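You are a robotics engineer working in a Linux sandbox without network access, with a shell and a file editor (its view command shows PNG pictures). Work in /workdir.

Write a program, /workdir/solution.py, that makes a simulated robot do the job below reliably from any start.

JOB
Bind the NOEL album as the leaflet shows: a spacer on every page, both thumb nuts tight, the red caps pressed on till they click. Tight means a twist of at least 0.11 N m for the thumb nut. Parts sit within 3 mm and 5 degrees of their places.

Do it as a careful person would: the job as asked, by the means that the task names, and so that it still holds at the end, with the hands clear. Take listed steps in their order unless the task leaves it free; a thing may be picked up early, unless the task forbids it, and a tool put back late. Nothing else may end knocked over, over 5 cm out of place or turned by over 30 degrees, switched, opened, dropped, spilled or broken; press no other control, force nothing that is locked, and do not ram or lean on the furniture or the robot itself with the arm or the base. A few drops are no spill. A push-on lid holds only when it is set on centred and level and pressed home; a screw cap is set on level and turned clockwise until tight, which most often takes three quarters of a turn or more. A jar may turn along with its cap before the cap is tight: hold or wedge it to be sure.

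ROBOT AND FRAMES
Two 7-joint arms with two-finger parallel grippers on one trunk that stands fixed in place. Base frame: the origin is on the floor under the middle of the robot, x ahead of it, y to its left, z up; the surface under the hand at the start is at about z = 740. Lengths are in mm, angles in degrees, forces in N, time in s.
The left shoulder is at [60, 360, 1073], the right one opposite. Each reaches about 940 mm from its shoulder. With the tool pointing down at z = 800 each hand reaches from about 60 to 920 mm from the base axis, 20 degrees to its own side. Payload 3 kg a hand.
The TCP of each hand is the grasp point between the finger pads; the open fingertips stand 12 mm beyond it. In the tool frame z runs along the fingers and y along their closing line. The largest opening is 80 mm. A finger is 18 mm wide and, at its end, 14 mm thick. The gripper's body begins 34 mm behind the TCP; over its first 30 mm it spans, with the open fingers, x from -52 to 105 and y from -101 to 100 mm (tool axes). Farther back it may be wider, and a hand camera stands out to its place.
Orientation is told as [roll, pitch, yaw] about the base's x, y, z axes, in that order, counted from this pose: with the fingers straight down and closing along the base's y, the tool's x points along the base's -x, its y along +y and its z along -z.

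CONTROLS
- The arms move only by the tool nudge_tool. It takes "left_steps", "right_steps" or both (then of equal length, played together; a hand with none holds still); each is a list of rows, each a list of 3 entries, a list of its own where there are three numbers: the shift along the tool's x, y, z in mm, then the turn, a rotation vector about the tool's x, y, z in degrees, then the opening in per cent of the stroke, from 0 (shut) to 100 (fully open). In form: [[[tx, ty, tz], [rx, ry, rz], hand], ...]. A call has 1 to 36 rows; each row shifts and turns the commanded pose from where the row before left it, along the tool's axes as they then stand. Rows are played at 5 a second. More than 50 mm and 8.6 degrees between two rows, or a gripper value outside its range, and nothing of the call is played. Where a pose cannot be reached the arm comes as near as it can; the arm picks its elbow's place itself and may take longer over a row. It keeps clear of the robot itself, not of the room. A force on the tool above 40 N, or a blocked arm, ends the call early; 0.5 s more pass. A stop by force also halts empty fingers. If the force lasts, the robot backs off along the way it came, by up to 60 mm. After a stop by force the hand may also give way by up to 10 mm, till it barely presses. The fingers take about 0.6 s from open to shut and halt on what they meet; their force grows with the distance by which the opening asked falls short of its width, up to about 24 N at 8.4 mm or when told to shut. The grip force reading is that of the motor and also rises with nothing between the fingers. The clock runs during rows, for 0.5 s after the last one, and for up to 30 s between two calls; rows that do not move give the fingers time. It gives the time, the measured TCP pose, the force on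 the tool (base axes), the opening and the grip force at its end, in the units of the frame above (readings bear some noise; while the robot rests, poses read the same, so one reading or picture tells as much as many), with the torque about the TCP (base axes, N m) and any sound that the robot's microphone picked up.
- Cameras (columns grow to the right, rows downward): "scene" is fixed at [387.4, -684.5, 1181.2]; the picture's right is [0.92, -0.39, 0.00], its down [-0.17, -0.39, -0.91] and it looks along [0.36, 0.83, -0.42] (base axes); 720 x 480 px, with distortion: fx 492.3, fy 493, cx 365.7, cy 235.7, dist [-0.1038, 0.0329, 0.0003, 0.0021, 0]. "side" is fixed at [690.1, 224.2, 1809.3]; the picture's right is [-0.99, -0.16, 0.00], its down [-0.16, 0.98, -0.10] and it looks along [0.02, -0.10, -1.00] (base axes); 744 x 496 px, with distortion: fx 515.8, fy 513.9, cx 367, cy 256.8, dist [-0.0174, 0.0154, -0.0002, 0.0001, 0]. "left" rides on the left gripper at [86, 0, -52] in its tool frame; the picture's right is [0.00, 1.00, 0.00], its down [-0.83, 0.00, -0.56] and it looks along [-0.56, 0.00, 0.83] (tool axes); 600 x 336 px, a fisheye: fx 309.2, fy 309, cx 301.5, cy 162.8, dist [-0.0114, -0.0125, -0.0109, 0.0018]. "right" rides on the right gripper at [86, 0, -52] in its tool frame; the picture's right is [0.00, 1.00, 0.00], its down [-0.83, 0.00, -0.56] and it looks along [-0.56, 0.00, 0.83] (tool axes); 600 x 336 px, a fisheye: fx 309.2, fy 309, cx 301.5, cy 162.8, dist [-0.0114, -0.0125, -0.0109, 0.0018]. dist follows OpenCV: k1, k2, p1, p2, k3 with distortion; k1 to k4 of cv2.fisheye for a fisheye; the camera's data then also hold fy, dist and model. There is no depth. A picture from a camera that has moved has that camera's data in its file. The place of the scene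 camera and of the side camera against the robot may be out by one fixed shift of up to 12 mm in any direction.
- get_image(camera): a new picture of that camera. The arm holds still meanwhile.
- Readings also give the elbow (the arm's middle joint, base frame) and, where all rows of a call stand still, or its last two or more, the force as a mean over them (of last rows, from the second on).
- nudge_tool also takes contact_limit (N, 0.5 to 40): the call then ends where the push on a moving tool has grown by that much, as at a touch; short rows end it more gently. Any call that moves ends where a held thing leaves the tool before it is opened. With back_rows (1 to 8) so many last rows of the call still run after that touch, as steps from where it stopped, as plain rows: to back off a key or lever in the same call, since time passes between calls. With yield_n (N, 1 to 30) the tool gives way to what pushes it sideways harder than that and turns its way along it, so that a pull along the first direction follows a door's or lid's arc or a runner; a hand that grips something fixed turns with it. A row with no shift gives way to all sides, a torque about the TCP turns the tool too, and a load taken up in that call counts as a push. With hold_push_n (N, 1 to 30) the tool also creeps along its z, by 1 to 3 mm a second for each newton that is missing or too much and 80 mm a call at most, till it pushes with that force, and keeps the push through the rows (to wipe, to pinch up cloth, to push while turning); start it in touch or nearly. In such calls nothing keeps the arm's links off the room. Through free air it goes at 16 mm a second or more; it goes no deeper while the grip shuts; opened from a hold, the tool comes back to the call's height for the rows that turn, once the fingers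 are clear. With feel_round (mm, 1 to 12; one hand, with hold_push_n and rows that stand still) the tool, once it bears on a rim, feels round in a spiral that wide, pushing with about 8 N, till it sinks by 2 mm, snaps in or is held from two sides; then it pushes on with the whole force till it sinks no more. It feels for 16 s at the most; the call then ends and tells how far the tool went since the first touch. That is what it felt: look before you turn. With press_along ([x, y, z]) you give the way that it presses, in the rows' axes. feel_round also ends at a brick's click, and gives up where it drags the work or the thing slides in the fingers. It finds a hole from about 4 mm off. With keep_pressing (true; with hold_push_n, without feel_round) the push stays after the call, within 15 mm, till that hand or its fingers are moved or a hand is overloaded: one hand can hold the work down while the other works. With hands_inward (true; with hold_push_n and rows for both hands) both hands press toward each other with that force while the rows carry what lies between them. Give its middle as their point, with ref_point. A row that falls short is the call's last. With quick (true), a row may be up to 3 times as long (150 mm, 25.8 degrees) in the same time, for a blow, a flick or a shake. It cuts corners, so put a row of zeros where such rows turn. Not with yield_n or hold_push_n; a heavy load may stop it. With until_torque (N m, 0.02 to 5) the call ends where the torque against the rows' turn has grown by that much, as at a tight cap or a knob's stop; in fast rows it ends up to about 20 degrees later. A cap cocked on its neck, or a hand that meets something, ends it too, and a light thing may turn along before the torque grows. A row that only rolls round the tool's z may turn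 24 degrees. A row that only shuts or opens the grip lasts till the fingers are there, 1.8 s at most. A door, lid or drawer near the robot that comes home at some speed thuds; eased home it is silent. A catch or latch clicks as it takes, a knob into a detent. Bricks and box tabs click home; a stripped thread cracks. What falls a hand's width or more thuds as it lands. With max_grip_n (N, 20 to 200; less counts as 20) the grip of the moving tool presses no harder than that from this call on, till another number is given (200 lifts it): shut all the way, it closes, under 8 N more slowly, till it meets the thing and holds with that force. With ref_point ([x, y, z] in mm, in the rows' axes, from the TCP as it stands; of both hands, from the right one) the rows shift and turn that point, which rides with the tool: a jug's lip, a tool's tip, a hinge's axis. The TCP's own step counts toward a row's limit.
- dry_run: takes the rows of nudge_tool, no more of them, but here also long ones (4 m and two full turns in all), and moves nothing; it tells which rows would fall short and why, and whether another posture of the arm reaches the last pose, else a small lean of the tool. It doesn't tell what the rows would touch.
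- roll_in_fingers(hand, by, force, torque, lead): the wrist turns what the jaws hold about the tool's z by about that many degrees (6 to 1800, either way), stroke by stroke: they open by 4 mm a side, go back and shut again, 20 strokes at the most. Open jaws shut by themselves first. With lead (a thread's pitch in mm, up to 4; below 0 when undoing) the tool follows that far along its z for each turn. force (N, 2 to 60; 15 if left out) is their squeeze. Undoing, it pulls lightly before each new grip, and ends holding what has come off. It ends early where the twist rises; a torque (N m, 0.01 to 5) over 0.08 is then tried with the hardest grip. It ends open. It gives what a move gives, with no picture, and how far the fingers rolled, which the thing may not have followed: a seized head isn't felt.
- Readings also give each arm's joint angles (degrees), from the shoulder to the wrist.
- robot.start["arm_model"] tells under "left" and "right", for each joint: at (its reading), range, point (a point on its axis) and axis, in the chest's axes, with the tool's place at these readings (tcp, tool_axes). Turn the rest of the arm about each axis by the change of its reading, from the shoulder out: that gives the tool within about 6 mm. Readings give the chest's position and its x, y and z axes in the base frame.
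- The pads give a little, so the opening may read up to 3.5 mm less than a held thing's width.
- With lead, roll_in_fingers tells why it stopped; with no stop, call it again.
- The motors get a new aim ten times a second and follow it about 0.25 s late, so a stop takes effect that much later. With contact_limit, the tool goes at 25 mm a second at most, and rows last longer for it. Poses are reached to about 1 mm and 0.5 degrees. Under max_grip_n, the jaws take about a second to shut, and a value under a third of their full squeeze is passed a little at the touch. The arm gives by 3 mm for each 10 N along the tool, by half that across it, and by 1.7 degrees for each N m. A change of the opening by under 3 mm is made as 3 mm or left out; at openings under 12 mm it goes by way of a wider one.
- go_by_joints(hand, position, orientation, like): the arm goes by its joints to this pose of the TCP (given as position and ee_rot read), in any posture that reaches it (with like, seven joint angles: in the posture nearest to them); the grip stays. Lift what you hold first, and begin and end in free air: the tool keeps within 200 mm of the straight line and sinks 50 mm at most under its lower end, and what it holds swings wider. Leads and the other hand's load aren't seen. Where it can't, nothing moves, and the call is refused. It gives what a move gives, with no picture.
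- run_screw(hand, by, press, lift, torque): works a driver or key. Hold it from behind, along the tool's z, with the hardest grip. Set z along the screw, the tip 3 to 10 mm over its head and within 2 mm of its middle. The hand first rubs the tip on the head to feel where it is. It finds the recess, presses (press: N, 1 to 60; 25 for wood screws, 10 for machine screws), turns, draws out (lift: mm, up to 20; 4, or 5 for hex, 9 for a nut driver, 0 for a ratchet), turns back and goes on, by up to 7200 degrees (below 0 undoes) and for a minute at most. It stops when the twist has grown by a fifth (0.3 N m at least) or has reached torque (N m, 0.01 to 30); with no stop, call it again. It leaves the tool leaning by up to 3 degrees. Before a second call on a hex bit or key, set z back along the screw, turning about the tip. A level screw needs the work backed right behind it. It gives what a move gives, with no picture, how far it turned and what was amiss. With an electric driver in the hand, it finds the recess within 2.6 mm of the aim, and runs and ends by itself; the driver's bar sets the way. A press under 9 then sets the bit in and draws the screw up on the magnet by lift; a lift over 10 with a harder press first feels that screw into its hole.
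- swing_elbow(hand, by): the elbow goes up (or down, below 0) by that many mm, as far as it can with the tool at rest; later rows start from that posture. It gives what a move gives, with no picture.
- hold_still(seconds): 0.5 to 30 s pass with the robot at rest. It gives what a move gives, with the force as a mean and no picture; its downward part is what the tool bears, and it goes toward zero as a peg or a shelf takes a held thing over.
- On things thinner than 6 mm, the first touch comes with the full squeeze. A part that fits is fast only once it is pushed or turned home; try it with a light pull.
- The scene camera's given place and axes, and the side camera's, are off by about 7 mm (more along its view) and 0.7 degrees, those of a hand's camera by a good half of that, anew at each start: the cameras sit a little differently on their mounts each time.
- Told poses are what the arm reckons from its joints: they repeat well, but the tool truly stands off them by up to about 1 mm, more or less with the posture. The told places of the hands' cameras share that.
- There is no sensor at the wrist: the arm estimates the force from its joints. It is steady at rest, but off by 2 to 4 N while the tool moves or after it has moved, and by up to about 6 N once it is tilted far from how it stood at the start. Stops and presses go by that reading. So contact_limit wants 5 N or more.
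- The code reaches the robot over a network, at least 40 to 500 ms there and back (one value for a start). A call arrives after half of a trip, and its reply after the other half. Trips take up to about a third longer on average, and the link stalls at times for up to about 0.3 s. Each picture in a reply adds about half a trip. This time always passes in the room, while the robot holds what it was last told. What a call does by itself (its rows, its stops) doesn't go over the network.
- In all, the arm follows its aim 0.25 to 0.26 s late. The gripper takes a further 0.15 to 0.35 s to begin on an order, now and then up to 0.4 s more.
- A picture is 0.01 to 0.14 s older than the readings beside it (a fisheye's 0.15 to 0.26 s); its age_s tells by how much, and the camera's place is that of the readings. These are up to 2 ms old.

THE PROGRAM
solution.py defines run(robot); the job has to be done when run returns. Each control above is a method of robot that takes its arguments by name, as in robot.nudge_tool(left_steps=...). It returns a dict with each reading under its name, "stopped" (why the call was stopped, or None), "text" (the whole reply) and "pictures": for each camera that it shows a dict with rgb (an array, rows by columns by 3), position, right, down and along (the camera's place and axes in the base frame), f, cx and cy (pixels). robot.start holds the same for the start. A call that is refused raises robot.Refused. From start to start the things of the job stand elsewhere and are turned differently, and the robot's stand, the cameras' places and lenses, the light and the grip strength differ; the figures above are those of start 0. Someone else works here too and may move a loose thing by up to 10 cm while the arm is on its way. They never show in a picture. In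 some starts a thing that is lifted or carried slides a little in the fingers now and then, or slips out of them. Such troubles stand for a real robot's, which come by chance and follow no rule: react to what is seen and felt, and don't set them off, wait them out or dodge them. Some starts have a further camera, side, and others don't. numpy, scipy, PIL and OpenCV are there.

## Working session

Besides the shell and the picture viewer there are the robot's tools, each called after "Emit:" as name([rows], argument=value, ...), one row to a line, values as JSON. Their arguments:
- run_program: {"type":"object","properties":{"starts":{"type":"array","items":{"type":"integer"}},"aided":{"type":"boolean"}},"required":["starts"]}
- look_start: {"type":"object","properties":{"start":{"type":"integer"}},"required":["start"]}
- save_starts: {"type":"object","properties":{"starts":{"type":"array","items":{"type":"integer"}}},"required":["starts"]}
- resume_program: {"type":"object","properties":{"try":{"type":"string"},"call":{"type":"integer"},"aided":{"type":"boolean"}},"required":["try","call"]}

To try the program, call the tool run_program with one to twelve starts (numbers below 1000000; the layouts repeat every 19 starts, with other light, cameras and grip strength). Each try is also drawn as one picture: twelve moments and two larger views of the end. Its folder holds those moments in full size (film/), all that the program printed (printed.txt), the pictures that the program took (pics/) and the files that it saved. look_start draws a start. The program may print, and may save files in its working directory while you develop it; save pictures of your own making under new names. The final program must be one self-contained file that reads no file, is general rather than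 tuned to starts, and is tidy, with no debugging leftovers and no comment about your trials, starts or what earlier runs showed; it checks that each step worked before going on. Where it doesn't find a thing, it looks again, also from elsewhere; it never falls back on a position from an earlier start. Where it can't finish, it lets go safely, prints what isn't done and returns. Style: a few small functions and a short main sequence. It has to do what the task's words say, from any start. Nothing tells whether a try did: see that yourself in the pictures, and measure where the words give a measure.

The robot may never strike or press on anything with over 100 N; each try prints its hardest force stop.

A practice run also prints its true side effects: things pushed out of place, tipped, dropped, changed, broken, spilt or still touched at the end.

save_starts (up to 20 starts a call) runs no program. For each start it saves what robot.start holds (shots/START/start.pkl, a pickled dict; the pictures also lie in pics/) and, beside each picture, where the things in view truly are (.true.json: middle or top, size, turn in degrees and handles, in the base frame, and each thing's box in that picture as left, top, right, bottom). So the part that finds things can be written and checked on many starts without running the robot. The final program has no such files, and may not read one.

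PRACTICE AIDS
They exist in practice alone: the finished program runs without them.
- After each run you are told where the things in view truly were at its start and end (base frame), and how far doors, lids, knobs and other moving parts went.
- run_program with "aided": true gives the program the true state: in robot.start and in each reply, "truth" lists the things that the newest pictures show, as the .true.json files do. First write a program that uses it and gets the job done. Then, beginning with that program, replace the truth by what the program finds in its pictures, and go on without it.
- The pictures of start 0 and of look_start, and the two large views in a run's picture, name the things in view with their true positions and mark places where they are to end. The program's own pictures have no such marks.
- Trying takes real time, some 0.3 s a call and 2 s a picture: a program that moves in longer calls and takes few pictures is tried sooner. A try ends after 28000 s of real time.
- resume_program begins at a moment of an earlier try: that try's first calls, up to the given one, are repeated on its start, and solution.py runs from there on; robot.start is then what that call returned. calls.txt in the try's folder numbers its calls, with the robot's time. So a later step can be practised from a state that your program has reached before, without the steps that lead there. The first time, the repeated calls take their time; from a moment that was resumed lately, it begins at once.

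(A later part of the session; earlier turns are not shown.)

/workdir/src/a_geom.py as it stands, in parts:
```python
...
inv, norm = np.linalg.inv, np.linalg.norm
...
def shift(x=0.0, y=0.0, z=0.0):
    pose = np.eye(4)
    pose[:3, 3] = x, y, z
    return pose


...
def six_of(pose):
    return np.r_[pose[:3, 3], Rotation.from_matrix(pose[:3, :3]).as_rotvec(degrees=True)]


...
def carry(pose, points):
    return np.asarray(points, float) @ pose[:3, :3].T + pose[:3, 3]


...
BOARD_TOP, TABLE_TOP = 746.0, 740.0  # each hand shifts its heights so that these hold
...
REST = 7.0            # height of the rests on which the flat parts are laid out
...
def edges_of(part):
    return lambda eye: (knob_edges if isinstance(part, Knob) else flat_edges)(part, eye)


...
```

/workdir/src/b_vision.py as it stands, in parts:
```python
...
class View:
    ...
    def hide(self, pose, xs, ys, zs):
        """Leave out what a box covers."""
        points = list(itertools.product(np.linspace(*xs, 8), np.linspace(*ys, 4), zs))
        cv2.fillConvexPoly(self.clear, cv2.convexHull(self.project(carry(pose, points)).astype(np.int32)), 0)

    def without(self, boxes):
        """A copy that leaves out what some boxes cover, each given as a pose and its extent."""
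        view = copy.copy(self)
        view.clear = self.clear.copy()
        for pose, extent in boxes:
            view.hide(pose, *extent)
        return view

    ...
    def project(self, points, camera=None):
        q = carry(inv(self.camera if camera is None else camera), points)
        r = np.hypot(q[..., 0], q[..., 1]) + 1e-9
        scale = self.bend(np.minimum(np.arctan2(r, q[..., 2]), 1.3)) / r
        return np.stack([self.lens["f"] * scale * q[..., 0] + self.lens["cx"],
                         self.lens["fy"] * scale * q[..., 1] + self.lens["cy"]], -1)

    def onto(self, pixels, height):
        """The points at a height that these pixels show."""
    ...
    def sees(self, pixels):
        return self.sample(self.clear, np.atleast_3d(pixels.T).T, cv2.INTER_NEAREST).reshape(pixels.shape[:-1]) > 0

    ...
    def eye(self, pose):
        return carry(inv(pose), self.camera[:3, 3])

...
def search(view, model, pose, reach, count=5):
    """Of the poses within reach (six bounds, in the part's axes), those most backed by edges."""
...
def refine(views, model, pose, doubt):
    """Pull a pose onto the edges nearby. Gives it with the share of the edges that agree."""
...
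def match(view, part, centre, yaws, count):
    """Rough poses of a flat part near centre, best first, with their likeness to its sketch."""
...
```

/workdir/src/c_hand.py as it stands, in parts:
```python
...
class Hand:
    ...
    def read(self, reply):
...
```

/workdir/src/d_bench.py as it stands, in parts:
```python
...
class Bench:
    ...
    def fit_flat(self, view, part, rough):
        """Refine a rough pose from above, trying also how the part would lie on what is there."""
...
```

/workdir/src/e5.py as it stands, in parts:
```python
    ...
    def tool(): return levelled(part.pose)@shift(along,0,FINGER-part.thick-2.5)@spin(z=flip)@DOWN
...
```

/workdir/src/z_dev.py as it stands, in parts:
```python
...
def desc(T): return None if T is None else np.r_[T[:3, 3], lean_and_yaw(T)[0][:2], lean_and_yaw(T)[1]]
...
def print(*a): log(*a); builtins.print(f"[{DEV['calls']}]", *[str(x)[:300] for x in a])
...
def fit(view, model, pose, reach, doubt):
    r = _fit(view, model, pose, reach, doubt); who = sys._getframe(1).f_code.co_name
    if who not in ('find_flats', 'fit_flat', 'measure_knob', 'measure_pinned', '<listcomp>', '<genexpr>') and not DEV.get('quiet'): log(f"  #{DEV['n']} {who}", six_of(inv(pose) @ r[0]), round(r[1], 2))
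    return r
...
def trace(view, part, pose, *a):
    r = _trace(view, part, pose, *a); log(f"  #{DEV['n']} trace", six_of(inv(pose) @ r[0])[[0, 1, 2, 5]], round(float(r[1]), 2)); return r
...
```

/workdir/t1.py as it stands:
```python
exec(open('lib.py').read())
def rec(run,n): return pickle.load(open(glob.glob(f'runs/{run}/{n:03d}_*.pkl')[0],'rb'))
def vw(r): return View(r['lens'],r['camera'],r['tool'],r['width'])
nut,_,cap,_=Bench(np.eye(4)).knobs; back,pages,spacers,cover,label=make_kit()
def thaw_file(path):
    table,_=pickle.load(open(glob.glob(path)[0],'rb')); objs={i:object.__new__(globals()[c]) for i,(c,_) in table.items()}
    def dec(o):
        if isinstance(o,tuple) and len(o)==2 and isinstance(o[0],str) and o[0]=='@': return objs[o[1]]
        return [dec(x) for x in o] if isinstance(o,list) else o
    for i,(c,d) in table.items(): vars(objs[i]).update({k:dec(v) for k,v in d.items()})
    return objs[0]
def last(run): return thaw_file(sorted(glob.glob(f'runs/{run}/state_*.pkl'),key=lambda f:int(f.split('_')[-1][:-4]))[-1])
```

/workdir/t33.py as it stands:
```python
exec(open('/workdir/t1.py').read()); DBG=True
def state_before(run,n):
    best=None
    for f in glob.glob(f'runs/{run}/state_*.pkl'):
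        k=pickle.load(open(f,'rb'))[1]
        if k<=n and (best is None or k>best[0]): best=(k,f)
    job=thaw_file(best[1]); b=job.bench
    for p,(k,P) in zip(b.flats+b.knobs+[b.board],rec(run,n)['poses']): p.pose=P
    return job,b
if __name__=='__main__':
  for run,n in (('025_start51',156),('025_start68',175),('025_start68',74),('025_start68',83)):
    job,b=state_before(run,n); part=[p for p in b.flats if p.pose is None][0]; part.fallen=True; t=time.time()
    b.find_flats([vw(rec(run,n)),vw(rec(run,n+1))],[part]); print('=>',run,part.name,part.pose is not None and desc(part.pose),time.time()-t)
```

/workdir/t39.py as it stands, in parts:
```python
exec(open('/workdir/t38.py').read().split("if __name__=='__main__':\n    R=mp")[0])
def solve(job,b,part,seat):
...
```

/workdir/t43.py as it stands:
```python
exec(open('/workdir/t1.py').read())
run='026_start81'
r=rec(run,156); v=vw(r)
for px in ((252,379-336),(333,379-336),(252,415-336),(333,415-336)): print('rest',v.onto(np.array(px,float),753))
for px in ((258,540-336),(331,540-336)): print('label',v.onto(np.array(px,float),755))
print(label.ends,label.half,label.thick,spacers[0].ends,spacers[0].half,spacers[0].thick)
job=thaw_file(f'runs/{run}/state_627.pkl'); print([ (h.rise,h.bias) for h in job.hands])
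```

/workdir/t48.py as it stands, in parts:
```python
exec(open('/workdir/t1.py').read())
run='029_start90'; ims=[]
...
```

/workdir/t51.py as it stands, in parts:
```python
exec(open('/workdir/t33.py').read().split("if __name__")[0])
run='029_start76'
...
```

```bash
cd /workdir && sed -n '/^\[8[0-9]\]/,/^\[280\]/p' runs/035_start95/log.txt | grep -v "follow_board \[ *-\?[0-9]\.[0-9]* " | cut -c1-150 | head -120; ls runs/035_start95/*.pkl | sed 's/.*\///' | tr '\n' ' ' | cut -c1-1800
```

```text
[80]   #32 measure_held [ 0.    0.   -0.23  0.01 -0.77 -0.  ] 0.58
[85]   #33 measure_seated [ 0.01 -0.03 -5.5  -0.05 -0.63  0.03] 0.65
[85] stack page E left t=185.0 real=247
[88]   #34 measure_flat [ 1.06  0.22 -0.17  0.09  0.11  0.03] 0.75
[88] pick page E right 
[90]   stop stopped in row 12 (right hand): the force on the tool changed by as much as was asked; the commanded pose now 
[94]   #35 measure_held [-0.58  0.29  0.64  0.13  0.5   0.22] 0.7
[94] put right 
[95]   stop stopped in row 6 (right hand): the held thing left the tool; the commanded pose is now the measured one
[95] Mishap: stopped in row 6 (right hand): the held thing left the tool; the commanded pose is now the measured one
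[95] recover right 
[99]   follow_board [748.17 135.32 746.     0.     0.   -89.7 ]
[105]   #39 measure_flat [ 3.25 -3.14  1.97  0.13  0.21  0.06] 0.55
[105]   #39 measure_flat [-1.65 -2.63  3.03  3.21  0.29  0.06] 0.58
[105]   #39 measure_flat [ 4.74 -1.45  1.87 -3.82  0.22  0.02] 0.57
[105]   #39 measure_flat [-1.59 -0.08  3.32  5.07 -0.13 -0.16] 0.76
[105]   #39 measure_flat [-1.7  -1.72 -2.86  2.7  -0.24 -0.38] 0.56
[105]   #39 measure_flat [ 2.05 -1.33 -0.9  11.48  0.31 -0.03] 0.78
[105]   #39 measure_flat [ 0.13 -1.19 -1.59  4.51  0.24 -0.08] 0.81
[105]   #39 measure_flat [-4.04 -7.59  2.04  1.68 -0.12 -0.24] 0.56
[105]   #39 measure_flat [ 1.43 -2.93 -3.12  6.41  0.47  0.04] 0.64
[105]   #39 measure_flat [-1.87 -2.95 -4.32  1.08  0.59  0.05] 0.72
[105]   #39 measure_flat [ 0.23  0.78  4.48 -2.86 -0.62  0.02] 0.71
[105]   #39 measure_flat [ 5.51  1.34  1.03  3.52 -0.1  -0.07] 0.54
[105]   #39 measure_flat [ 2.03  3.4   3.38 -2.97  0.19 -0.33] 0.52
[105]   #39 measure_flat [ 0.3   1.68 -1.28 -2.78 -0.54  0.  ] 0.7
[105]   #39 measure_flat [  0.33   1.52  -1.41 -10.66  -0.51   0.03] 0.7
[105]   #39 measure_flat [ 2.95  7.96  4.49  1.69 -0.01 -0.19] 0.51
[105]   #39 measure_flat [ 0.34  2.55 -7.07 -2.71 -0.47 -0.02] 0.71
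[105]   #39 measure_flat [ 6.23  4.15 -1.56 -3.5  -0.14 -0.16] 0.59
[105]   #39 measure_flat [ 6.63 10.17  4.13  2.47  1.78 -1.07] 0.5
[105]   #39 measure_flat [-3.11  2.84 -0.16  0.83  0.01 -0.11] 0.8
[105]   located page E [817.43 -19.99 755.97   0.11 -12.39 -90.35] near [766.59 -58.47 797.26]
[105] stack page E right t=233.5 real=308
[107]   #40 knob cap [724.13  -4.88 745.6   -0.     0.     0.36] was [721.8   -5.12 745.67]
[107] pick cap right 
[111]   #41 measure_held [ 0.13 -0.17 -0.    0.    0.    0.  ] 0.73
[112] put right 
[114]   #42 measure_held [ 0.04 -0.2  -0.    0.    0.    0.  ] 0.68
[117] drag page E right 
[119]   stop stopped in row 10 (right hand): the force on the tool changed by as much as was asked; the commanded pose now 
[119]   touch 2.06
[123]   follow_board [747.96 135.28 746.     0.     0.   -89.72]
[129]   #46 measure_flat [ 1.93 -0.44 -0.47 -0.79  1.53  1.11] 0.66
[129]   #46 measure_flat [-0.78 -0.63  4.08  8.79  1.66  1.28] 0.69
[129]   #46 measure_flat [-0.78 -0.06  4.15  0.88  1.78  1.16] 0.69
[129]   #46 measure_flat [-0.8   0.49  4.15 -6.94  1.93  1.06] 0.69
[129]   #46 measure_flat [ 2.4  -0.62  0.05  6.88  1.86  1.4 ] 0.68
[129]   #46 measure_flat [ 2.39 -0.61  0.14 -1.04  2.    1.28] 0.68
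[129]   #46 measure_flat [ 0.06 -0.17  3.57  4.61  0.35  0.8 ] 0.68
[129]   #46 measure_flat [ 0.71 -1.08 -2.86  3.56  1.92  1.47] 0.6
[129]   #46 measure_flat [-0.31 -1.49  1.86  6.46  1.68  1.06] 0.67
[129]   #46 measure_flat [-0.25 -1.24  2.02 -1.14  1.78  0.94] 0.68
[129]   #46 measure_flat [-6.71 -3.41 -8.2  -2.87 -1.55  0.61] 0.65
[129]   #46 measure_flat [-6.59 -4.6  -7.53 -9.88 -1.7   0.82] 0.64
[129]   #46 measure_flat [  6.66  -4.68  -3.72 -12.85  -1.5    1.2 ] 0.63
[129]   #46 measure_flat [-0.11 -2.38  1.93 -0.23 -1.79  0.92] 0.63
[129]   #46 measure_flat [-3.72 -3.69 -7.99 -1.7  -1.85  1.12] 0.6
[129]   #46 measure_flat [ 1.51 -3.67 -4.7  -6.15 -1.84  1.4 ] 0.6
[129]   #46 measure_flat [ 3.58 -1.48 -3.66  0.15 -1.67  0.91] 0.63
[129]   #46 measure_flat [ 3.52 -1.96 -3.31 -7.3  -1.66  1.04] 0.63
[129]   #46 measure_flat [  1.65  -4.31 -10.3   -6.    -1.67   1.31] 0.6
[129]   #46 measure_flat [-2.6   1.07 -0.95 -0.44  2.08 -0.27] 0.69
[129]   located page E [809.61  -8.25 757.46   1.23  -5.34 -89.43] near [809.03 -93.97 770.61]
[131]   #47 measure_flat [ 2.39  1.65 -3.04  0.48 -0.27 -1.24] 0.6
[131]   #47 measure_flat [-1.53  1.48 -2.82 -0.2  -0.91 -1.22] 0.62
[131]   #47 measure_flat [ 0.76  0.85  3.3   5.   -1.14 -1.06] 0.86
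[131]   #47 measure_flat [ 0.75  1.29  3.15 -2.91 -1.21 -0.98] 0.86
[131]   #47 measure_flat [ 0.82  1.2  -2.49 13.17 -1.04 -1.14] 0.84
[131]   #47 measure_flat [ 0.94  0.85 -2.56  5.14 -1.06 -1.08] 0.86
[131]   #47 measure_flat [ 0.91  0.47 -2.67 -2.82 -1.15 -0.99] 0.86
[131]   #47 measure_flat [ 7.7  -0.82  0.01  3.84 -0.91 -1.18] 0.62
[131]   #47 measure_flat [ 0.05 -0.83  0.07 -3.01 -0.89 -1.07] 0.59
[131]   #47 measure_flat [ 5.83 -2.45 -0.02  0.14 -1.14 -0.92] 0.56
[131]   #47 measure_flat [ 2.93  1.58  6.79  2.18  1.13 -0.98] 0.81
[131]   #47 measure_flat [ 2.98  2.47  6.46 -5.54  1.06 -1.05] 0.8
[131]   #47 measure_flat [  2.91   4.54   1.3  -13.77  -0.81  -1.82] 0.69
[131]   #47 measure_flat [ 2.94  2.37  0.96  2.18  1.19 -0.96] 0.81
[131]   #47 measure_flat [ 2.92  2.47  0.6  -5.7   1.11 -1.04] 0.81
[131]   #47 measure_flat [  5.22   2.42   0.29 -13.31   1.12  -1.11] 0.79
[131]   #47 measure_flat [-8.07  5.32  3.5  -0.74  1.13 -0.92] 0.63
[131]   #47 measure_flat [-8.59 -1.99  3.82 -2.21  1.15 -1.06] 0.66
[131]   #47 measure_flat [-3.91  4.45  2.55 -4.3   0.93 -1.2 ] 0.65
[131]   #47 measure_flat [-1.57 -0.25  0.34 -0.54  0.21  0.02] 0.86
[133]   #48 knob cap [748.51 -14.7  745.66  -0.     0.     0.33] was [748.69 -14.72 746.  ]
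[133] pick cap right 
[137]   #49 measure_held [ 0.21 -0.26 -0.   -0.    0.    0.  ] 0.7
[138] put right 
[140]   #50 measure_held [ 0.05  0.15 -0.    0.    0.01  0.  ] 0.67
[143] drag page E right 
[145]   stop stopped in row 9 (right hand): the force on the tool changed by as much as was asked; the commanded pose now l
[145]   touch 2.71
[149]   follow_board [747.86 135.29 746.     0.     0.   -89.71]
[155]   #54 measure_flat [-3.31 -4.05  3.63  0.71 -0.55  0.58] 0.46
[155]   #54 measure_flat [-1.67  5.8   0.93 -4.4  -2.16 -1.5 ] 0.5
[155]   #54 measure_flat [ 0.36  8.52 -0.61 -2.99 -1.6  -0.63] 0.49
[155]   #54 measure_flat [-1.36  1.87 -0.57  2.61 -0.58  0.42] 0.66
[155]   #54 measure_flat [-3.95  3.42  1.9  -0.6  -1.74 -1.07] 0.51
[155]   #54 measure_flat [ 2.61 -1.27 -2.81  9.72  0.69  1.53] 0.62
[155]   #54 measure_flat [ 2.57 -1.73 -2.58  2.    0.85  1.5 ] 0.62
[155]   #54 measure_flat [-2.81  2.34 -1.78 -1.8  -1.49 -0.84] 0.49
[155]   #54 measure_flat [ 7.49 -4.76 -2.59  3.6   0.6   1.53] 0.49
[155]   #54 measure_flat [-0.67 -4.25 -1.11 12.13  0.56  1.42] 0.6
[155]   #54 measure_flat [ 6.93 -3.9  -1.67 -6.17  0.57  0.36] 0.64
[155]   #54 measure_flat [ 3.05  2.54  4.24  3.71  1.2  -0.34] 0.46
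[155]   #54 measure_flat [ 7.18 -3.47  5.34  3.14  2.06 -1.33] 0.46
[155]   #54 measure_flat [ 6.93 -2.92 -7.18 -5.84  0.72  0.31] 0.64
[155]   #54 measure_flat [ 1.79 -3.03 -3.82 -8.8  -0.5   1.36] 0.55
[155]   #54 measure_flat [ 4.56 -1.23  5.93 -0.09  1.56 -0.92] 0.47
[155]   #54 measure_flat [  2.8    0.56  -2.32 -14.81   1.46   0.14] 0.68
[155]   #54 measure_flat [ 4.98  5.91  2.22 -2.23  1.73 -0.56] 0.51
[155]   #54 measure_flat [-0.16 -0.03  2.58  1.64  1.51 -0.86] 0.46
[155]   #54 measure_flat [1.93 1.08 0.43 9.39 2.28 0.88] 0.55
[155]   located page E [805.39 -16.01 762.33   0.65 -19.87 -89.43] near [ 809.38 -108.94  769.62]
[155] drag page E right 
[157]   touch -4.25
[161]   follow_board [748.2 135.4 746.    0.    0.  -89.7]
[167]   #58 measure_flat [ 0.27 -2.7  -1.38 -0.36  0.11  0.26] 0.45
[167]   #58 measure_flat [-3.24  5.79  1.83 -2.39 -2.75 -1.88] 0.5
[167]   #58 measure_flat [ 0.26  8.78  0.18 -1.   -2.16 -0.84] 0.48
001_survey.pkl 002_survey.pkl 009_overview.pkl 010_overview.pkl 017_overview.pkl 018_overview.pkl 019_find_posts.pkl 020_close_up.pkl 021_close_up.pkl 022_close_up.pkl 023_close_up.pkl 024_inspect.pkl 025_pick.pkl 026_sight.pkl 027_thread.pkl 028_check_seat.pkl 029_inspect.pkl 030_pick.pkl 031_sight.pkl 032_thread.pkl 033_check_seat.pkl 034_inspect.pkl 035_pick.pkl 036_overview.pkl 037_overview.pkl 038_overview.pkl 039_close_up.pkl 040_inspect.pkl 041_pick.pkl 042_put.pkl 043_overview.pkl 044_overview.pkl 045_overview.pkl 046_close_up.pkl 047_inspect.pkl 048_inspect.pkl 049_pick.pkl 050_put.pkl 051_overview.pkl 052_overview.pkl 053_overview.pkl 054_close_up.pkl 055_overview.pkl 056_overview.pkl 057_overview.pkl 058_close_up.pkl 059_inspect.pkl 060_overview.pkl 061_inspect.pkl 062_overview.pkl 063_overview.pkl 064_overview.pkl 065_close_up.pkl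 066_overview.pkl 067_overview.pkl 068_overview.pkl 069_overview.pkl 070_overview.pkl 071_close_up.pkl 072_inspect.pkl 073_inspect.pkl 074_inspect.pkl 075_overview.pkl 076_overview.pkl 077_overview.pkl 078_overview.pkl 079_overview.pkl 080_close_up.pkl 081_inspect.pkl 082_inspect.pkl 083_inspect.pkl 084_overview.pkl 085_overview.pkl 086_overview.pkl 087_overview.pkl 088_overview.pkl 089_close_up.pkl 090_inspect.pkl 091_inspect.pkl 092_inspect.pkl 093_inspect.pkl 094_inspect.pkl 095_inspect.pkl 096_inspect.pkl 097_inspect.pkl 098_inspect.pkl 099_inspect.pkl 100_overview.pkl 101_inspect.pkl 102_inspect.pkl 103_inspect.pkl 104_inspect.pkl 105_inspect.pkl 106_inspect.pkl 107_inspect.pkl 108_inspect.pkl 109_inspect.pkl 110_inspect.pkl 111_overview.pkl 112_inspect.pkl 113_overview.pkl 114_overview.pkl 115_overview.pkl 116_overview.pkl 117_overview.pkl 118_close_up.pkl 119_inspect.pkl 120_inspect.pkl 121_inspect.pkl 122_inspect.pkl 123_ins
```

```bash
cd /workdir && cat > t40.py <<'EOF'
exec(open('/workdir/t1.py').read())
import sys
def sheet(run, ns, out, scale=1.0, cols=3):
    ims=[]
    for n in ns:
        r=rec(run,n); im=r['lens']['rgb'].copy(); im=cv2.resize(im,None,fx=scale,fy=scale); cv2.putText(im,str(n),(10,25),0,0.8,(255,255,0),2); ims.append(im)
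    while len(ims)%cols: ims.append(0*ims[0])
    cv2.imwrite(out,np.vstack([np.hstack(ims[i:i+cols]) for i in range(0,len(ims),cols)])[...,::-1])
if __name__=='__main__': sheet(sys.argv[1],[int(a) for a in sys.argv[2:]],'/workdir/v.png')
EOF
cat lib.py | head -12; python3 t40.py 035_start95 35 37 39 46 47 54 58 61 72; sed -n '/^\[157\]/,$p' runs/035_start95/log.txt | grep -v "measure_flat\|follow_board" | cut -c1-130 | head -60
```

```text
import pickle,time,glob,sys
for f in sorted(glob.glob('/workdir/src/[a-h]_*.py')): exec(open(f).read())
_src=open('/workdir/dv.py').read()
exec(_src[_src.index('np.set_print'):_src.index("if __name__")])
class Rb: start=pickle.load(open('/workdir/shots/0/start.pkl','rb'))
def nominal(y0):
    job=Job(Rb); b=job.bench=Bench(frame((750,y0,746),-90)); job.binder=job.hand=job.hands[0]
    b.back.pose=frame((810,y0+104,748),-90)
    for p,(x,v) in zip(b.pages+[b.cover],[(840,285),(840,-275),(750,270),(750,-260),(655,250)]): p.pose=frame((x,y0+v,756),-90)@shift(-p.middle)
    for p,v in zip(b.spacers,(90,30,-30,-90)): p.pose=frame((680,y0+v,757),-90)
    b.label.pose=frame((655,y0-205,755),-90); b.note_rests(); return job,b
[157]   touch -4.25
[167]   located page E [806.08 -19.22 756.26   0.93  -9.58 -88.79] near [ 805.42 -116.03  776.48]
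[169] pick page E right 
[171]   stop stopped in row 13 (right hand): the force on the tool changed by as much as was asked; the commanded pose now 
[173] Mishap: the fingers missed the page E
[173] recover right 
[177] stack page E right t=435.9 real=564
[179] pick page E right 
[187]   stop stopped in row 6 (right hand): the held thing left the tool; the commanded pose is now the measured one
[187] Mishap: the page E did not come up with the fingers
[187] recover right 
[197]   located page E [797.12 -16.01 753.46   0.81  -8.5  -84.61] near [800.22 -20.57 777.4 ]
[197] stack page E right t=482.5 real=619
[197] drag page E right 
[197] Mishap: there is no way to take the page E
[197] recover right 
[201] stack page E right t=499.7 real=630
[212]   located page E [752.56 476.62 755.24  -0.19  -0.41 -89.86] near None
[218] drag page E left 
[218] Mishap: there is no way to take the page E
[218] recover left 
[223] stack page E left t=587.5 real=710
[235]   located page E [752.45 476.51 755.44  -0.17  -0.35 -89.76] near None
[241] drag page E left 
[241] Mishap: there is no way to take the page E
[241] recover left 
[246] stack page E left t=686.4 real=796
[258]   located page E [752.38 476.34 755.34  -0.08  -0.23 -89.69] near None
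[278] Mishap: the page E could not be fetched
[278] recover left 
[282] stack page E left t=822.0 real=933
[302] Mishap: the page E could not be fetched
[302] recover left 
[306] stack page E left t=899.7 real=1019
[309] drag page E left 
[309] Mishap: there is no way to take the page E
[309] recover left 
[314] stack page E left t=930.8 real=1043
[326]   located page E [752.22 476.33 755.44  -0.01  -0.36 -89.62] near None
[336] drag page E left 
[338]   stop stopped in row 9 (left hand): the force on the tool changed by as much as was asked; the commanded pose now li
[338]   touch 0.21
[348]   located page E [752.97 464.48 755.68   0.04  -0.37 -89.62] near [752.19 395.09 772.14]
[356] Mishap: the page E could not be fetched
[359] Not done: page E, spacer, page O, spacer, page N, spacer, front cover, thumb nut, thumb nut, label, cap, cap
[359] END 1102.4 1218
```

View /workdir/v.png

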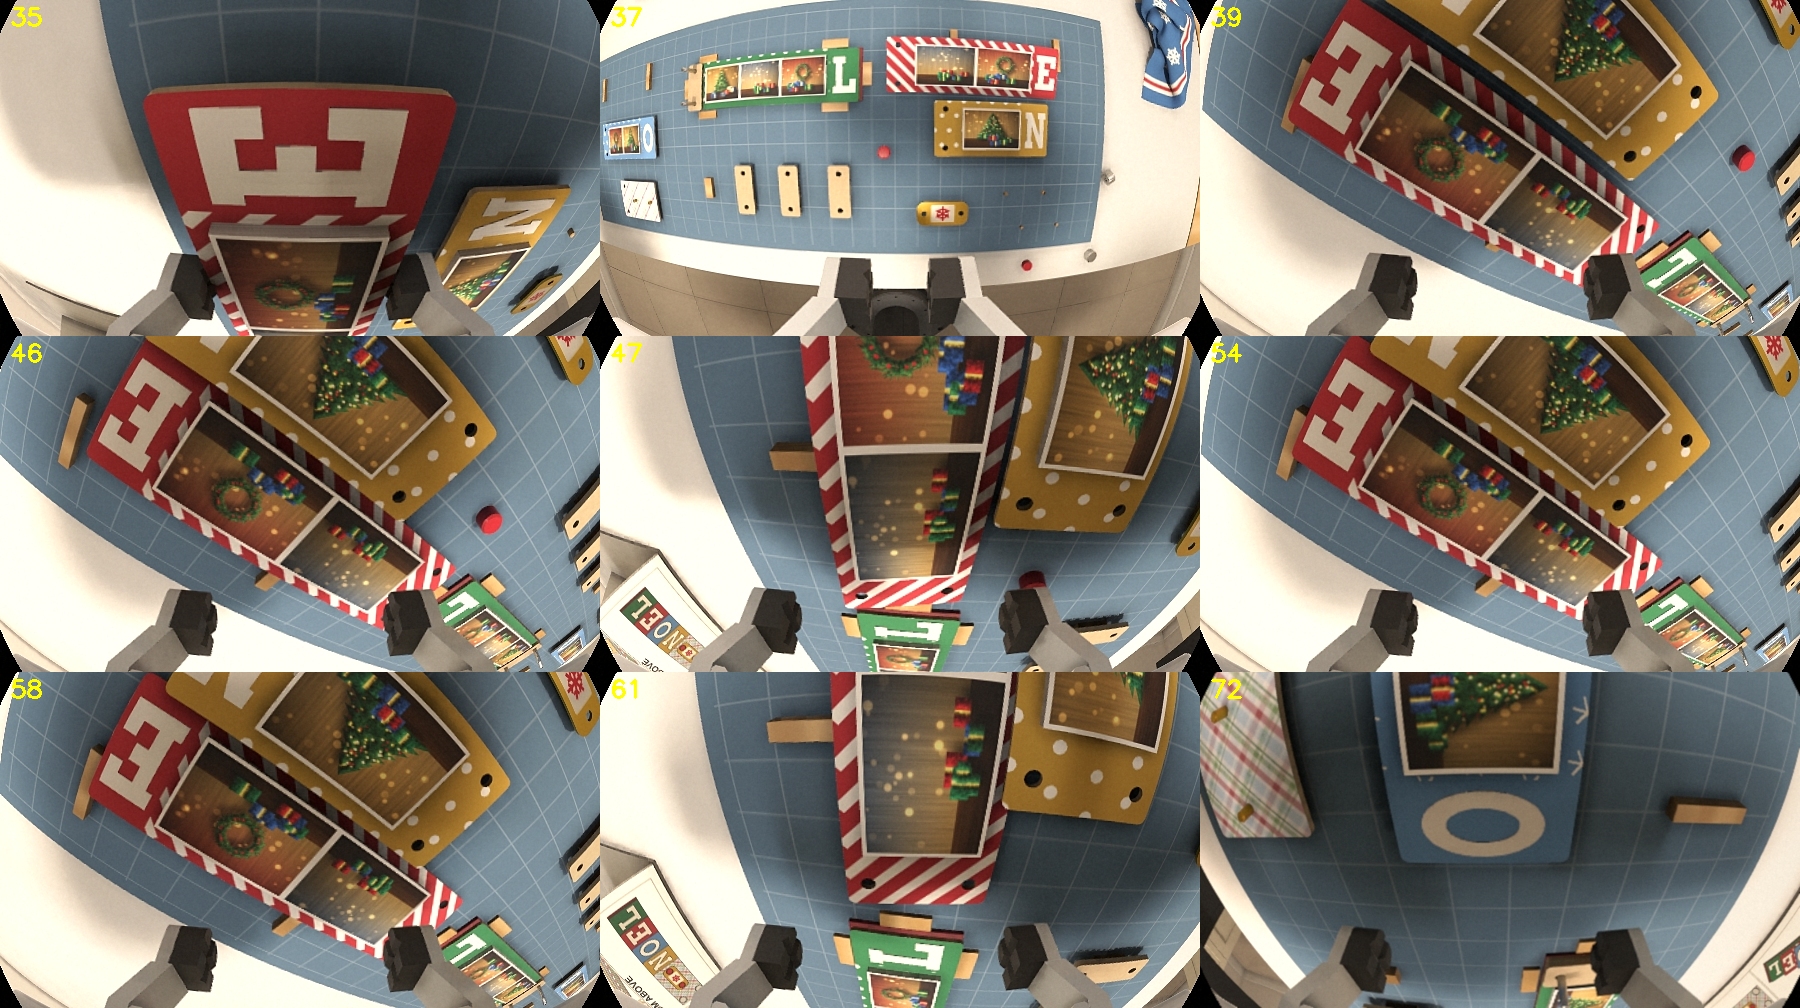

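```bash
cd /workdir && cat > t41.py <<'EOF'
exec(open('/workdir/t33.py').read().split("if __name__")[0])
def overlay(v,model,P,sc=2,col=(255,255,0),im=None):
    im=cv2.resize(v.rgb.astype(np.uint8),None,fx=sc,fy=sc) if im is None else im
    e=model(v.eye(P)); px=v.project(carry(P,e[:,:3])); ok=v.sees(px)
    for (x,y) in px[ok]: cv2.circle(im,(int((x+.5)*sc),int((y+.5)*sc)),1,col,-1)
    return im
if __name__=='__main__':
    ims=[]
    for run,n in (('035_start99',169),('035_start90',153)):
        job,b=state_before(run,n); v=vw(rec(run,n))
        P,a=fit(v,edges_of(b.board),b.board.pose,(15,15,0,0,0,2),(9,9,.2,.05,.05,1)); print(desc(b.board.pose),desc(P),a)
        print([ (desc(r[0])[[0,1,5]],round(r[1],2)) for r in [refine([v],edges_of(b.board),g,(9,9,.2,.05,.05,1)) for g in search(v,edges_of(b.board),b.board.pose,(15,15,0,0,0,2))+[b.board.pose]]])
        ims.append(overlay(v,edges_of(b.board),P,1.5))
    job,b=state_before('035_start99',181); v=vw(rec('035_start99',181)); print(desc(b.cover.pose)); ims.append(overlay(v,edges_of(b.cover),b.cover.pose,1.5))
    job,b=state_before('035_start99',166); v=vw(rec('035_start99',166)); print(desc(b.cover.pose)); ims.append(overlay(v,edges_of(b.cover),b.cover.pose,1.5))
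    cv2.imwrite('v.png',np.vstack([np.hstack(ims[:2]),np.hstack(ims[2:])])[...,::-1])
EOF
python3 t41.py
```

```text
[749.08  37.85 746.     0.     0.   -90.08] [745.47  34.84 745.43  -0.01  -0.02 -89.35] 0.7947191701436566
[(array([745.47,  34.84, -89.35]), 0.79), (array([745.61,  46.45, -89.4 ]), 0.67), (array([745.52,  34.85, -89.36]), 0.79)]
[744.25  85.95 746.     0.     0.   -90.92] [744.44  85.96 745.38  -0.02  -0.02 -90.91] 0.829430436098614
[(array([744.44,  85.96, -90.91]), 0.83), (array([744.44,  85.96, -90.91]), 0.83)]
[805.07 137.62 777.29   0.     0.   -89.52]
[811.65 141.45 777.56   0.     0.   -91.32]
```

View /workdir/v.png

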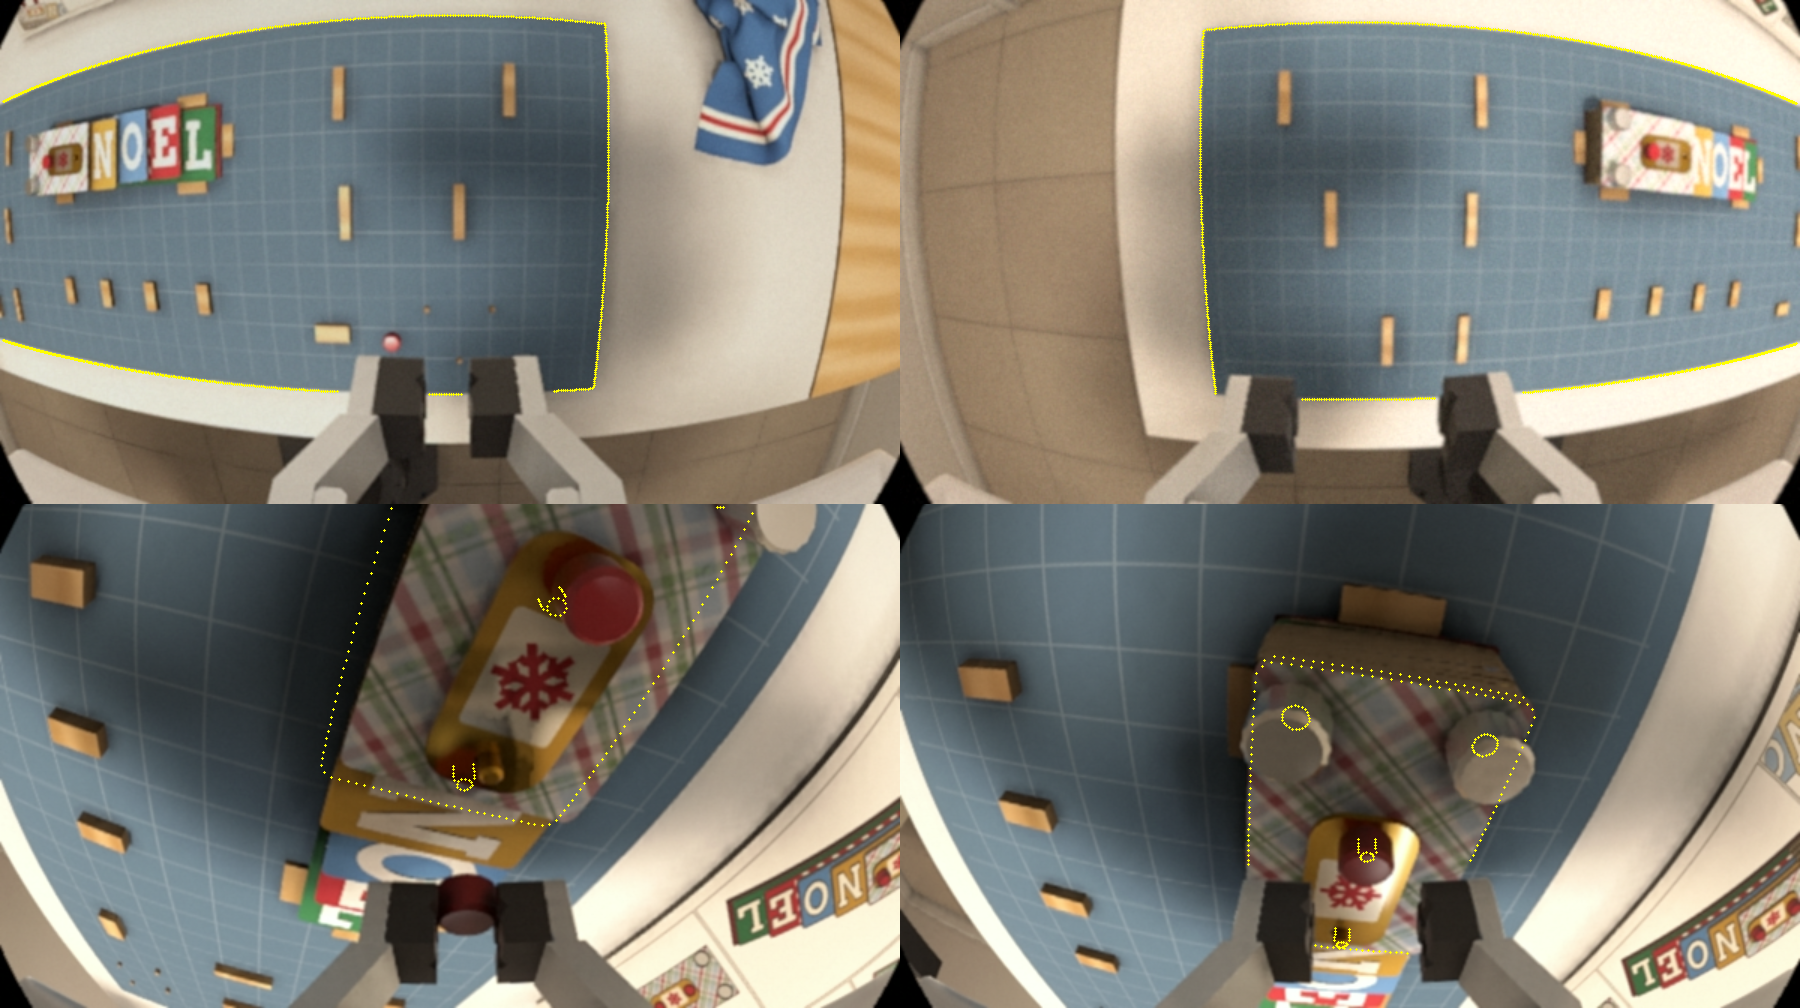

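```bash
cd /workdir && cat > t42.py <<'EOF'
exec(open('/workdir/t33.py').read().split("if __name__")[0])
rng=np.random.default_rng(0)
def masked(v,b,r,motion):
    bound=[p for p in [b.label,*b.knobs] if p.pose is not None and norm((p.pose-b.cover.pose)[:2,3])<100 and p.pose[2,3]>770 and p.name!=r['load']]
    m=v.without((motion@p.pose,p.extent) for p in bound)
    if r['load']:
        load=[p for p in b.flats+b.knobs if p.name==r['load']][0]; m.hide(v.tool@r['held'],*load.extent)
    return m
for s in (81,90,94,96,97,98,99,119,120):
    run=f'035_start{s}'; pat=last(run).bench.cover.pattern; T=[];F=[];M=[]
    ns=[int(f.split('/')[-1][:3]) for f in sorted(glob.glob(f'runs/{run}/*_sight.pkl'))+sorted(glob.glob(f'runs/{run}/*_gauge.pkl'))[-4:]]
    for n in ns:
        r=rec(run,n); job,b=state_before(run,n)
        if b.cover.pose is None or b.cover.pose[2,3]<770 or r['load']=='front cover': continue
        b.cover.pattern=pat; v=vw(r); P0=b.cover.pose
        P,a=trace(masked(v,b,r,np.eye(4)),b.cover,P0,15); mo=P@inv(P0); P,a2=trace(masked(v,b,r,mo),b.cover,P,4); T.append(a2)
        d=shift(*rng.choice([-7,7],2))@mo; M.append(trace(masked(v,b,r,d),b.cover,d@P0,15)[1])
        d=shift(*rng.permutation([rng.choice([-22,22]),0]))@mo; Q,f=trace(masked(v,b,r,d),b.cover,d@P0,15); m2=Q@inv(P0); F.append(max(f,trace(masked(v,b,r,m2),b.cover,Q,4)[1]))
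    print(s,'true',np.sort(T)[:4],'displaced',np.sort(M)[:4],'false',np.sort(F)[-4:],flush=True)
EOF
timeout 550 python3 t42.py
```

```text
81 true [0.49 0.5  0.52 0.54] displaced [0.29 0.34 0.37 0.39] false [0.39 0.48 0.51 0.57]
90 true [0.52 0.55 0.56 0.57] displaced [0.33 0.35 0.39 0.44] false [0.57 0.57 0.59 0.65]
94 true [0.54 0.55 0.56 0.59] displaced [0.35 0.36 0.38 0.39] false [0.46 0.53 0.58 0.63]
96 true [0.74 0.74 0.74 0.75] displaced [0.72 0.72 0.72 0.75] false [0.56 0.56 0.58 0.65]
97 true [0.51 0.53 0.54 0.6 ] displaced [0.32 0.33 0.41 0.43] false [0.52 0.54 0.58 0.59]
98 true [0.49 0.52 0.55 0.55] displaced [0.36 0.37 0.38 0.39] false [0.54 0.56 0.57 0.64]
99 true [0.44 0.47 0.48 0.48] displaced [0.26 0.26 0.27 0.27] false [0.55 0.55 0.55 0.59]
119 true [0.48 0.5  0.55 0.55] displaced [0.28 0.3  0.33 0.34] false [0.36 0.42 0.53 0.55]
120 true [0.51 0.53 0.56 0.56] displaced [0.36 0.38 0.39 0.43] false [0.53 0.56 0.57 0.6 ]
```

```bash
cd /workdir && python3 - <<'EOF'
s=open('t42.py').read()
s=s.replace("F.append(max(f,trace(masked(v,b,r,m2),b.cover,Q,4)[1]))","Q2,f2=trace(masked(v,b,r,m2),b.cover,Q,4); F.append((round(float(f),2),round(float(f2),2),six_of(inv(P)@Q2)[[0,1,5]].round().tolist()))").replace("[-22,22]","[-32,32]")
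s=s.replace("'true',np.sort(T)[:4],'displaced',np.sort(M)[:4],'false',np.sort(F)[-4:]","sorted(F,key=lambda f:-f[1])[:4]").replace("(81,90,94,96,97,98,99,119,120)","(81,90,96,99,120)")
open('t43.py','w').write(s)
EOF
timeout 550 python3 t43.py
```

```text
81 [(0.57, 0.57, [-28.0, 0.0, 0.0]), (0.52, 0.52, [28.0, -0.0, -0.0]), (0.44, 0.44, [-28.0, 1.0, -0.0]), (0.43, 0.43, [-0.0, 29.0, -0.0])]
90 [(0.65, 0.65, [-27.0, 0.0, 0.0]), (0.57, 0.57, [-28.0, 0.0, 0.0]), (0.57, 0.57, [-28.0, 0.0, 0.0]), (0.54, 0.54, [-28.0, 0.0, 0.0])]
96 [(0.65, 0.65, [-28.0, 0.0, 0.0]), (0.55, 0.57, [28.0, -0.0, 0.0]), (0.56, 0.56, [28.0, -0.0, 0.0]), (0.47, 0.48, [-0.0, 29.0, -0.0])]
99 [(0.62, 0.62, [-28.0, 0.0, 0.0]), (0.55, 0.56, [-28.0, 1.0, -0.0]), (0.54, 0.56, [28.0, -0.0, 0.0]), (0.52, 0.54, [28.0, -0.0, 0.0])]
120 [(0.64, 0.65, [-28.0, 0.0, 0.0]), (0.55, 0.56, [-28.0, 1.0, -0.0]), (0.55, 0.56, [-28.0, 1.0, -0.0]), (0.55, 0.56, [28.0, -0.0, -0.0])]
```

```bash
cd /workdir && cat > t44.py <<'EOF'
exec(open('/workdir/t33.py').read().split("if __name__")[0])
run='035_start95'
job,b=state_before(run,67); print([(p.name,p.fallen) for p in b.flats if p.pose is None]); views=[vw(rec(run,n)) for n in (67,68,69,70)]
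for part in (b.pages[1],b.pages[3]):
  part.fallen=True
  for k,view in enumerate(views):
    centre = view.onto([view.lens["cx"], view.lens["cy"]], BOARD_TOP + part.thick + REST)
    for likeness, rough in match(view, part, centre, range(0,180,5), 3):
        if likeness>0.35:
            pose,agreed=b.fit_flat(view,part,rough); print(part.name,k,desc(pose@shift(part.middle)),round(likeness,2),round(agreed,2),round(likeness+agreed-norm(view.eye(pose @ shift(part.middle))[:2]) / 1500,2))
EOF
python3 t44.py;  python3 t40.py 035_start95 67 68 69 70 71 65
```

```text
[('page E', True), ('page N', True)]
page E 0 [ 724.08 -311.35  757.34    2.44    5.53   -1.54] 0.41 0.4 0.7
page E 0 [ 806.34 -101.42  752.6     0.      0.    -84.41] 0.41 0.68 1.05
page E 0 [ 824.58 -316.37  742.31   -2.25    0.34    0.58] 0.37 0.32 0.59
page E 1 [ 806.39 -100.69  754.97    1.43   -7.17  -84.51] 0.44 0.72 1.05
page E 1 [811.47 155.43 756.84   0.     0.    90.38] 0.43 0.68 1.04
page E 1 [811.03 181.34 758.9    0.     0.    90.62] 0.42 0.59 0.93
page E 2 [753.08 388.74 760.52  -1.42   0.78  90.33] 0.46 0.61 0.95
page E 2 [813.51 185.85 761.4    0.     0.    90.19] 0.46 0.61 1.04
page E 2 [813.61 161.92 760.16   0.     0.    90.24] 0.43 0.69 1.08
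page E 3 [753.08 390.49 757.91   0.     0.   -89.83] 0.46 0.72 1.14
page E 3 [753.09 390.39 757.99   0.     0.   -89.83] 0.43 0.72 1.12
page E 3 [528.05 493.74 756.43   0.     0.    90.05] 0.41 0.28 0.5
page N 0 [ 750.37 -125.18  757.95   -2.6     1.37  -88.25] 0.7 0.86 1.52
page N 0 [ 698.98 -310.47  758.66    5.96    9.04   -3.26] 0.46 0.34 0.68
page N 0 [ 772.12 -349.95  747.18    2.24    2.62  -93.31] 0.4 0.2 0.46
page N 1 [ 751.33 -125.33  756.76    0.16    1.35  -88.42] 0.76 0.83 1.47
page N 1 [682.4  218.96 756.01   0.     0.    88.8 ] 0.44 0.44 0.74
page N 1 [794.47 -97.82 755.84   8.13   0.3   -8.07] 0.4 0.35 0.62
page N 2 [753.12 388.51 761.56   0.45   0.19 -89.82] 0.45 0.77 1.11
page N 2 [657.69 401.4  756.86   0.     0.    90.1 ] 0.45 0.53 0.82
page N 2 [684.24  52.17 756.44   2.24   0.3  -90.3 ] 0.44 0.42 0.73
page N 3 [753.35 392.82 762.65   0.01  -0.76 -89.81] 0.46 0.77 1.2
page N 3 [519.42 522.93 743.26  -0.78  -1.35  90.86] 0.45 0.28 0.53
page N 3 [658.62 370.02 758.58   0.     0.   -89.8 ] 0.45 0.59 0.94
```

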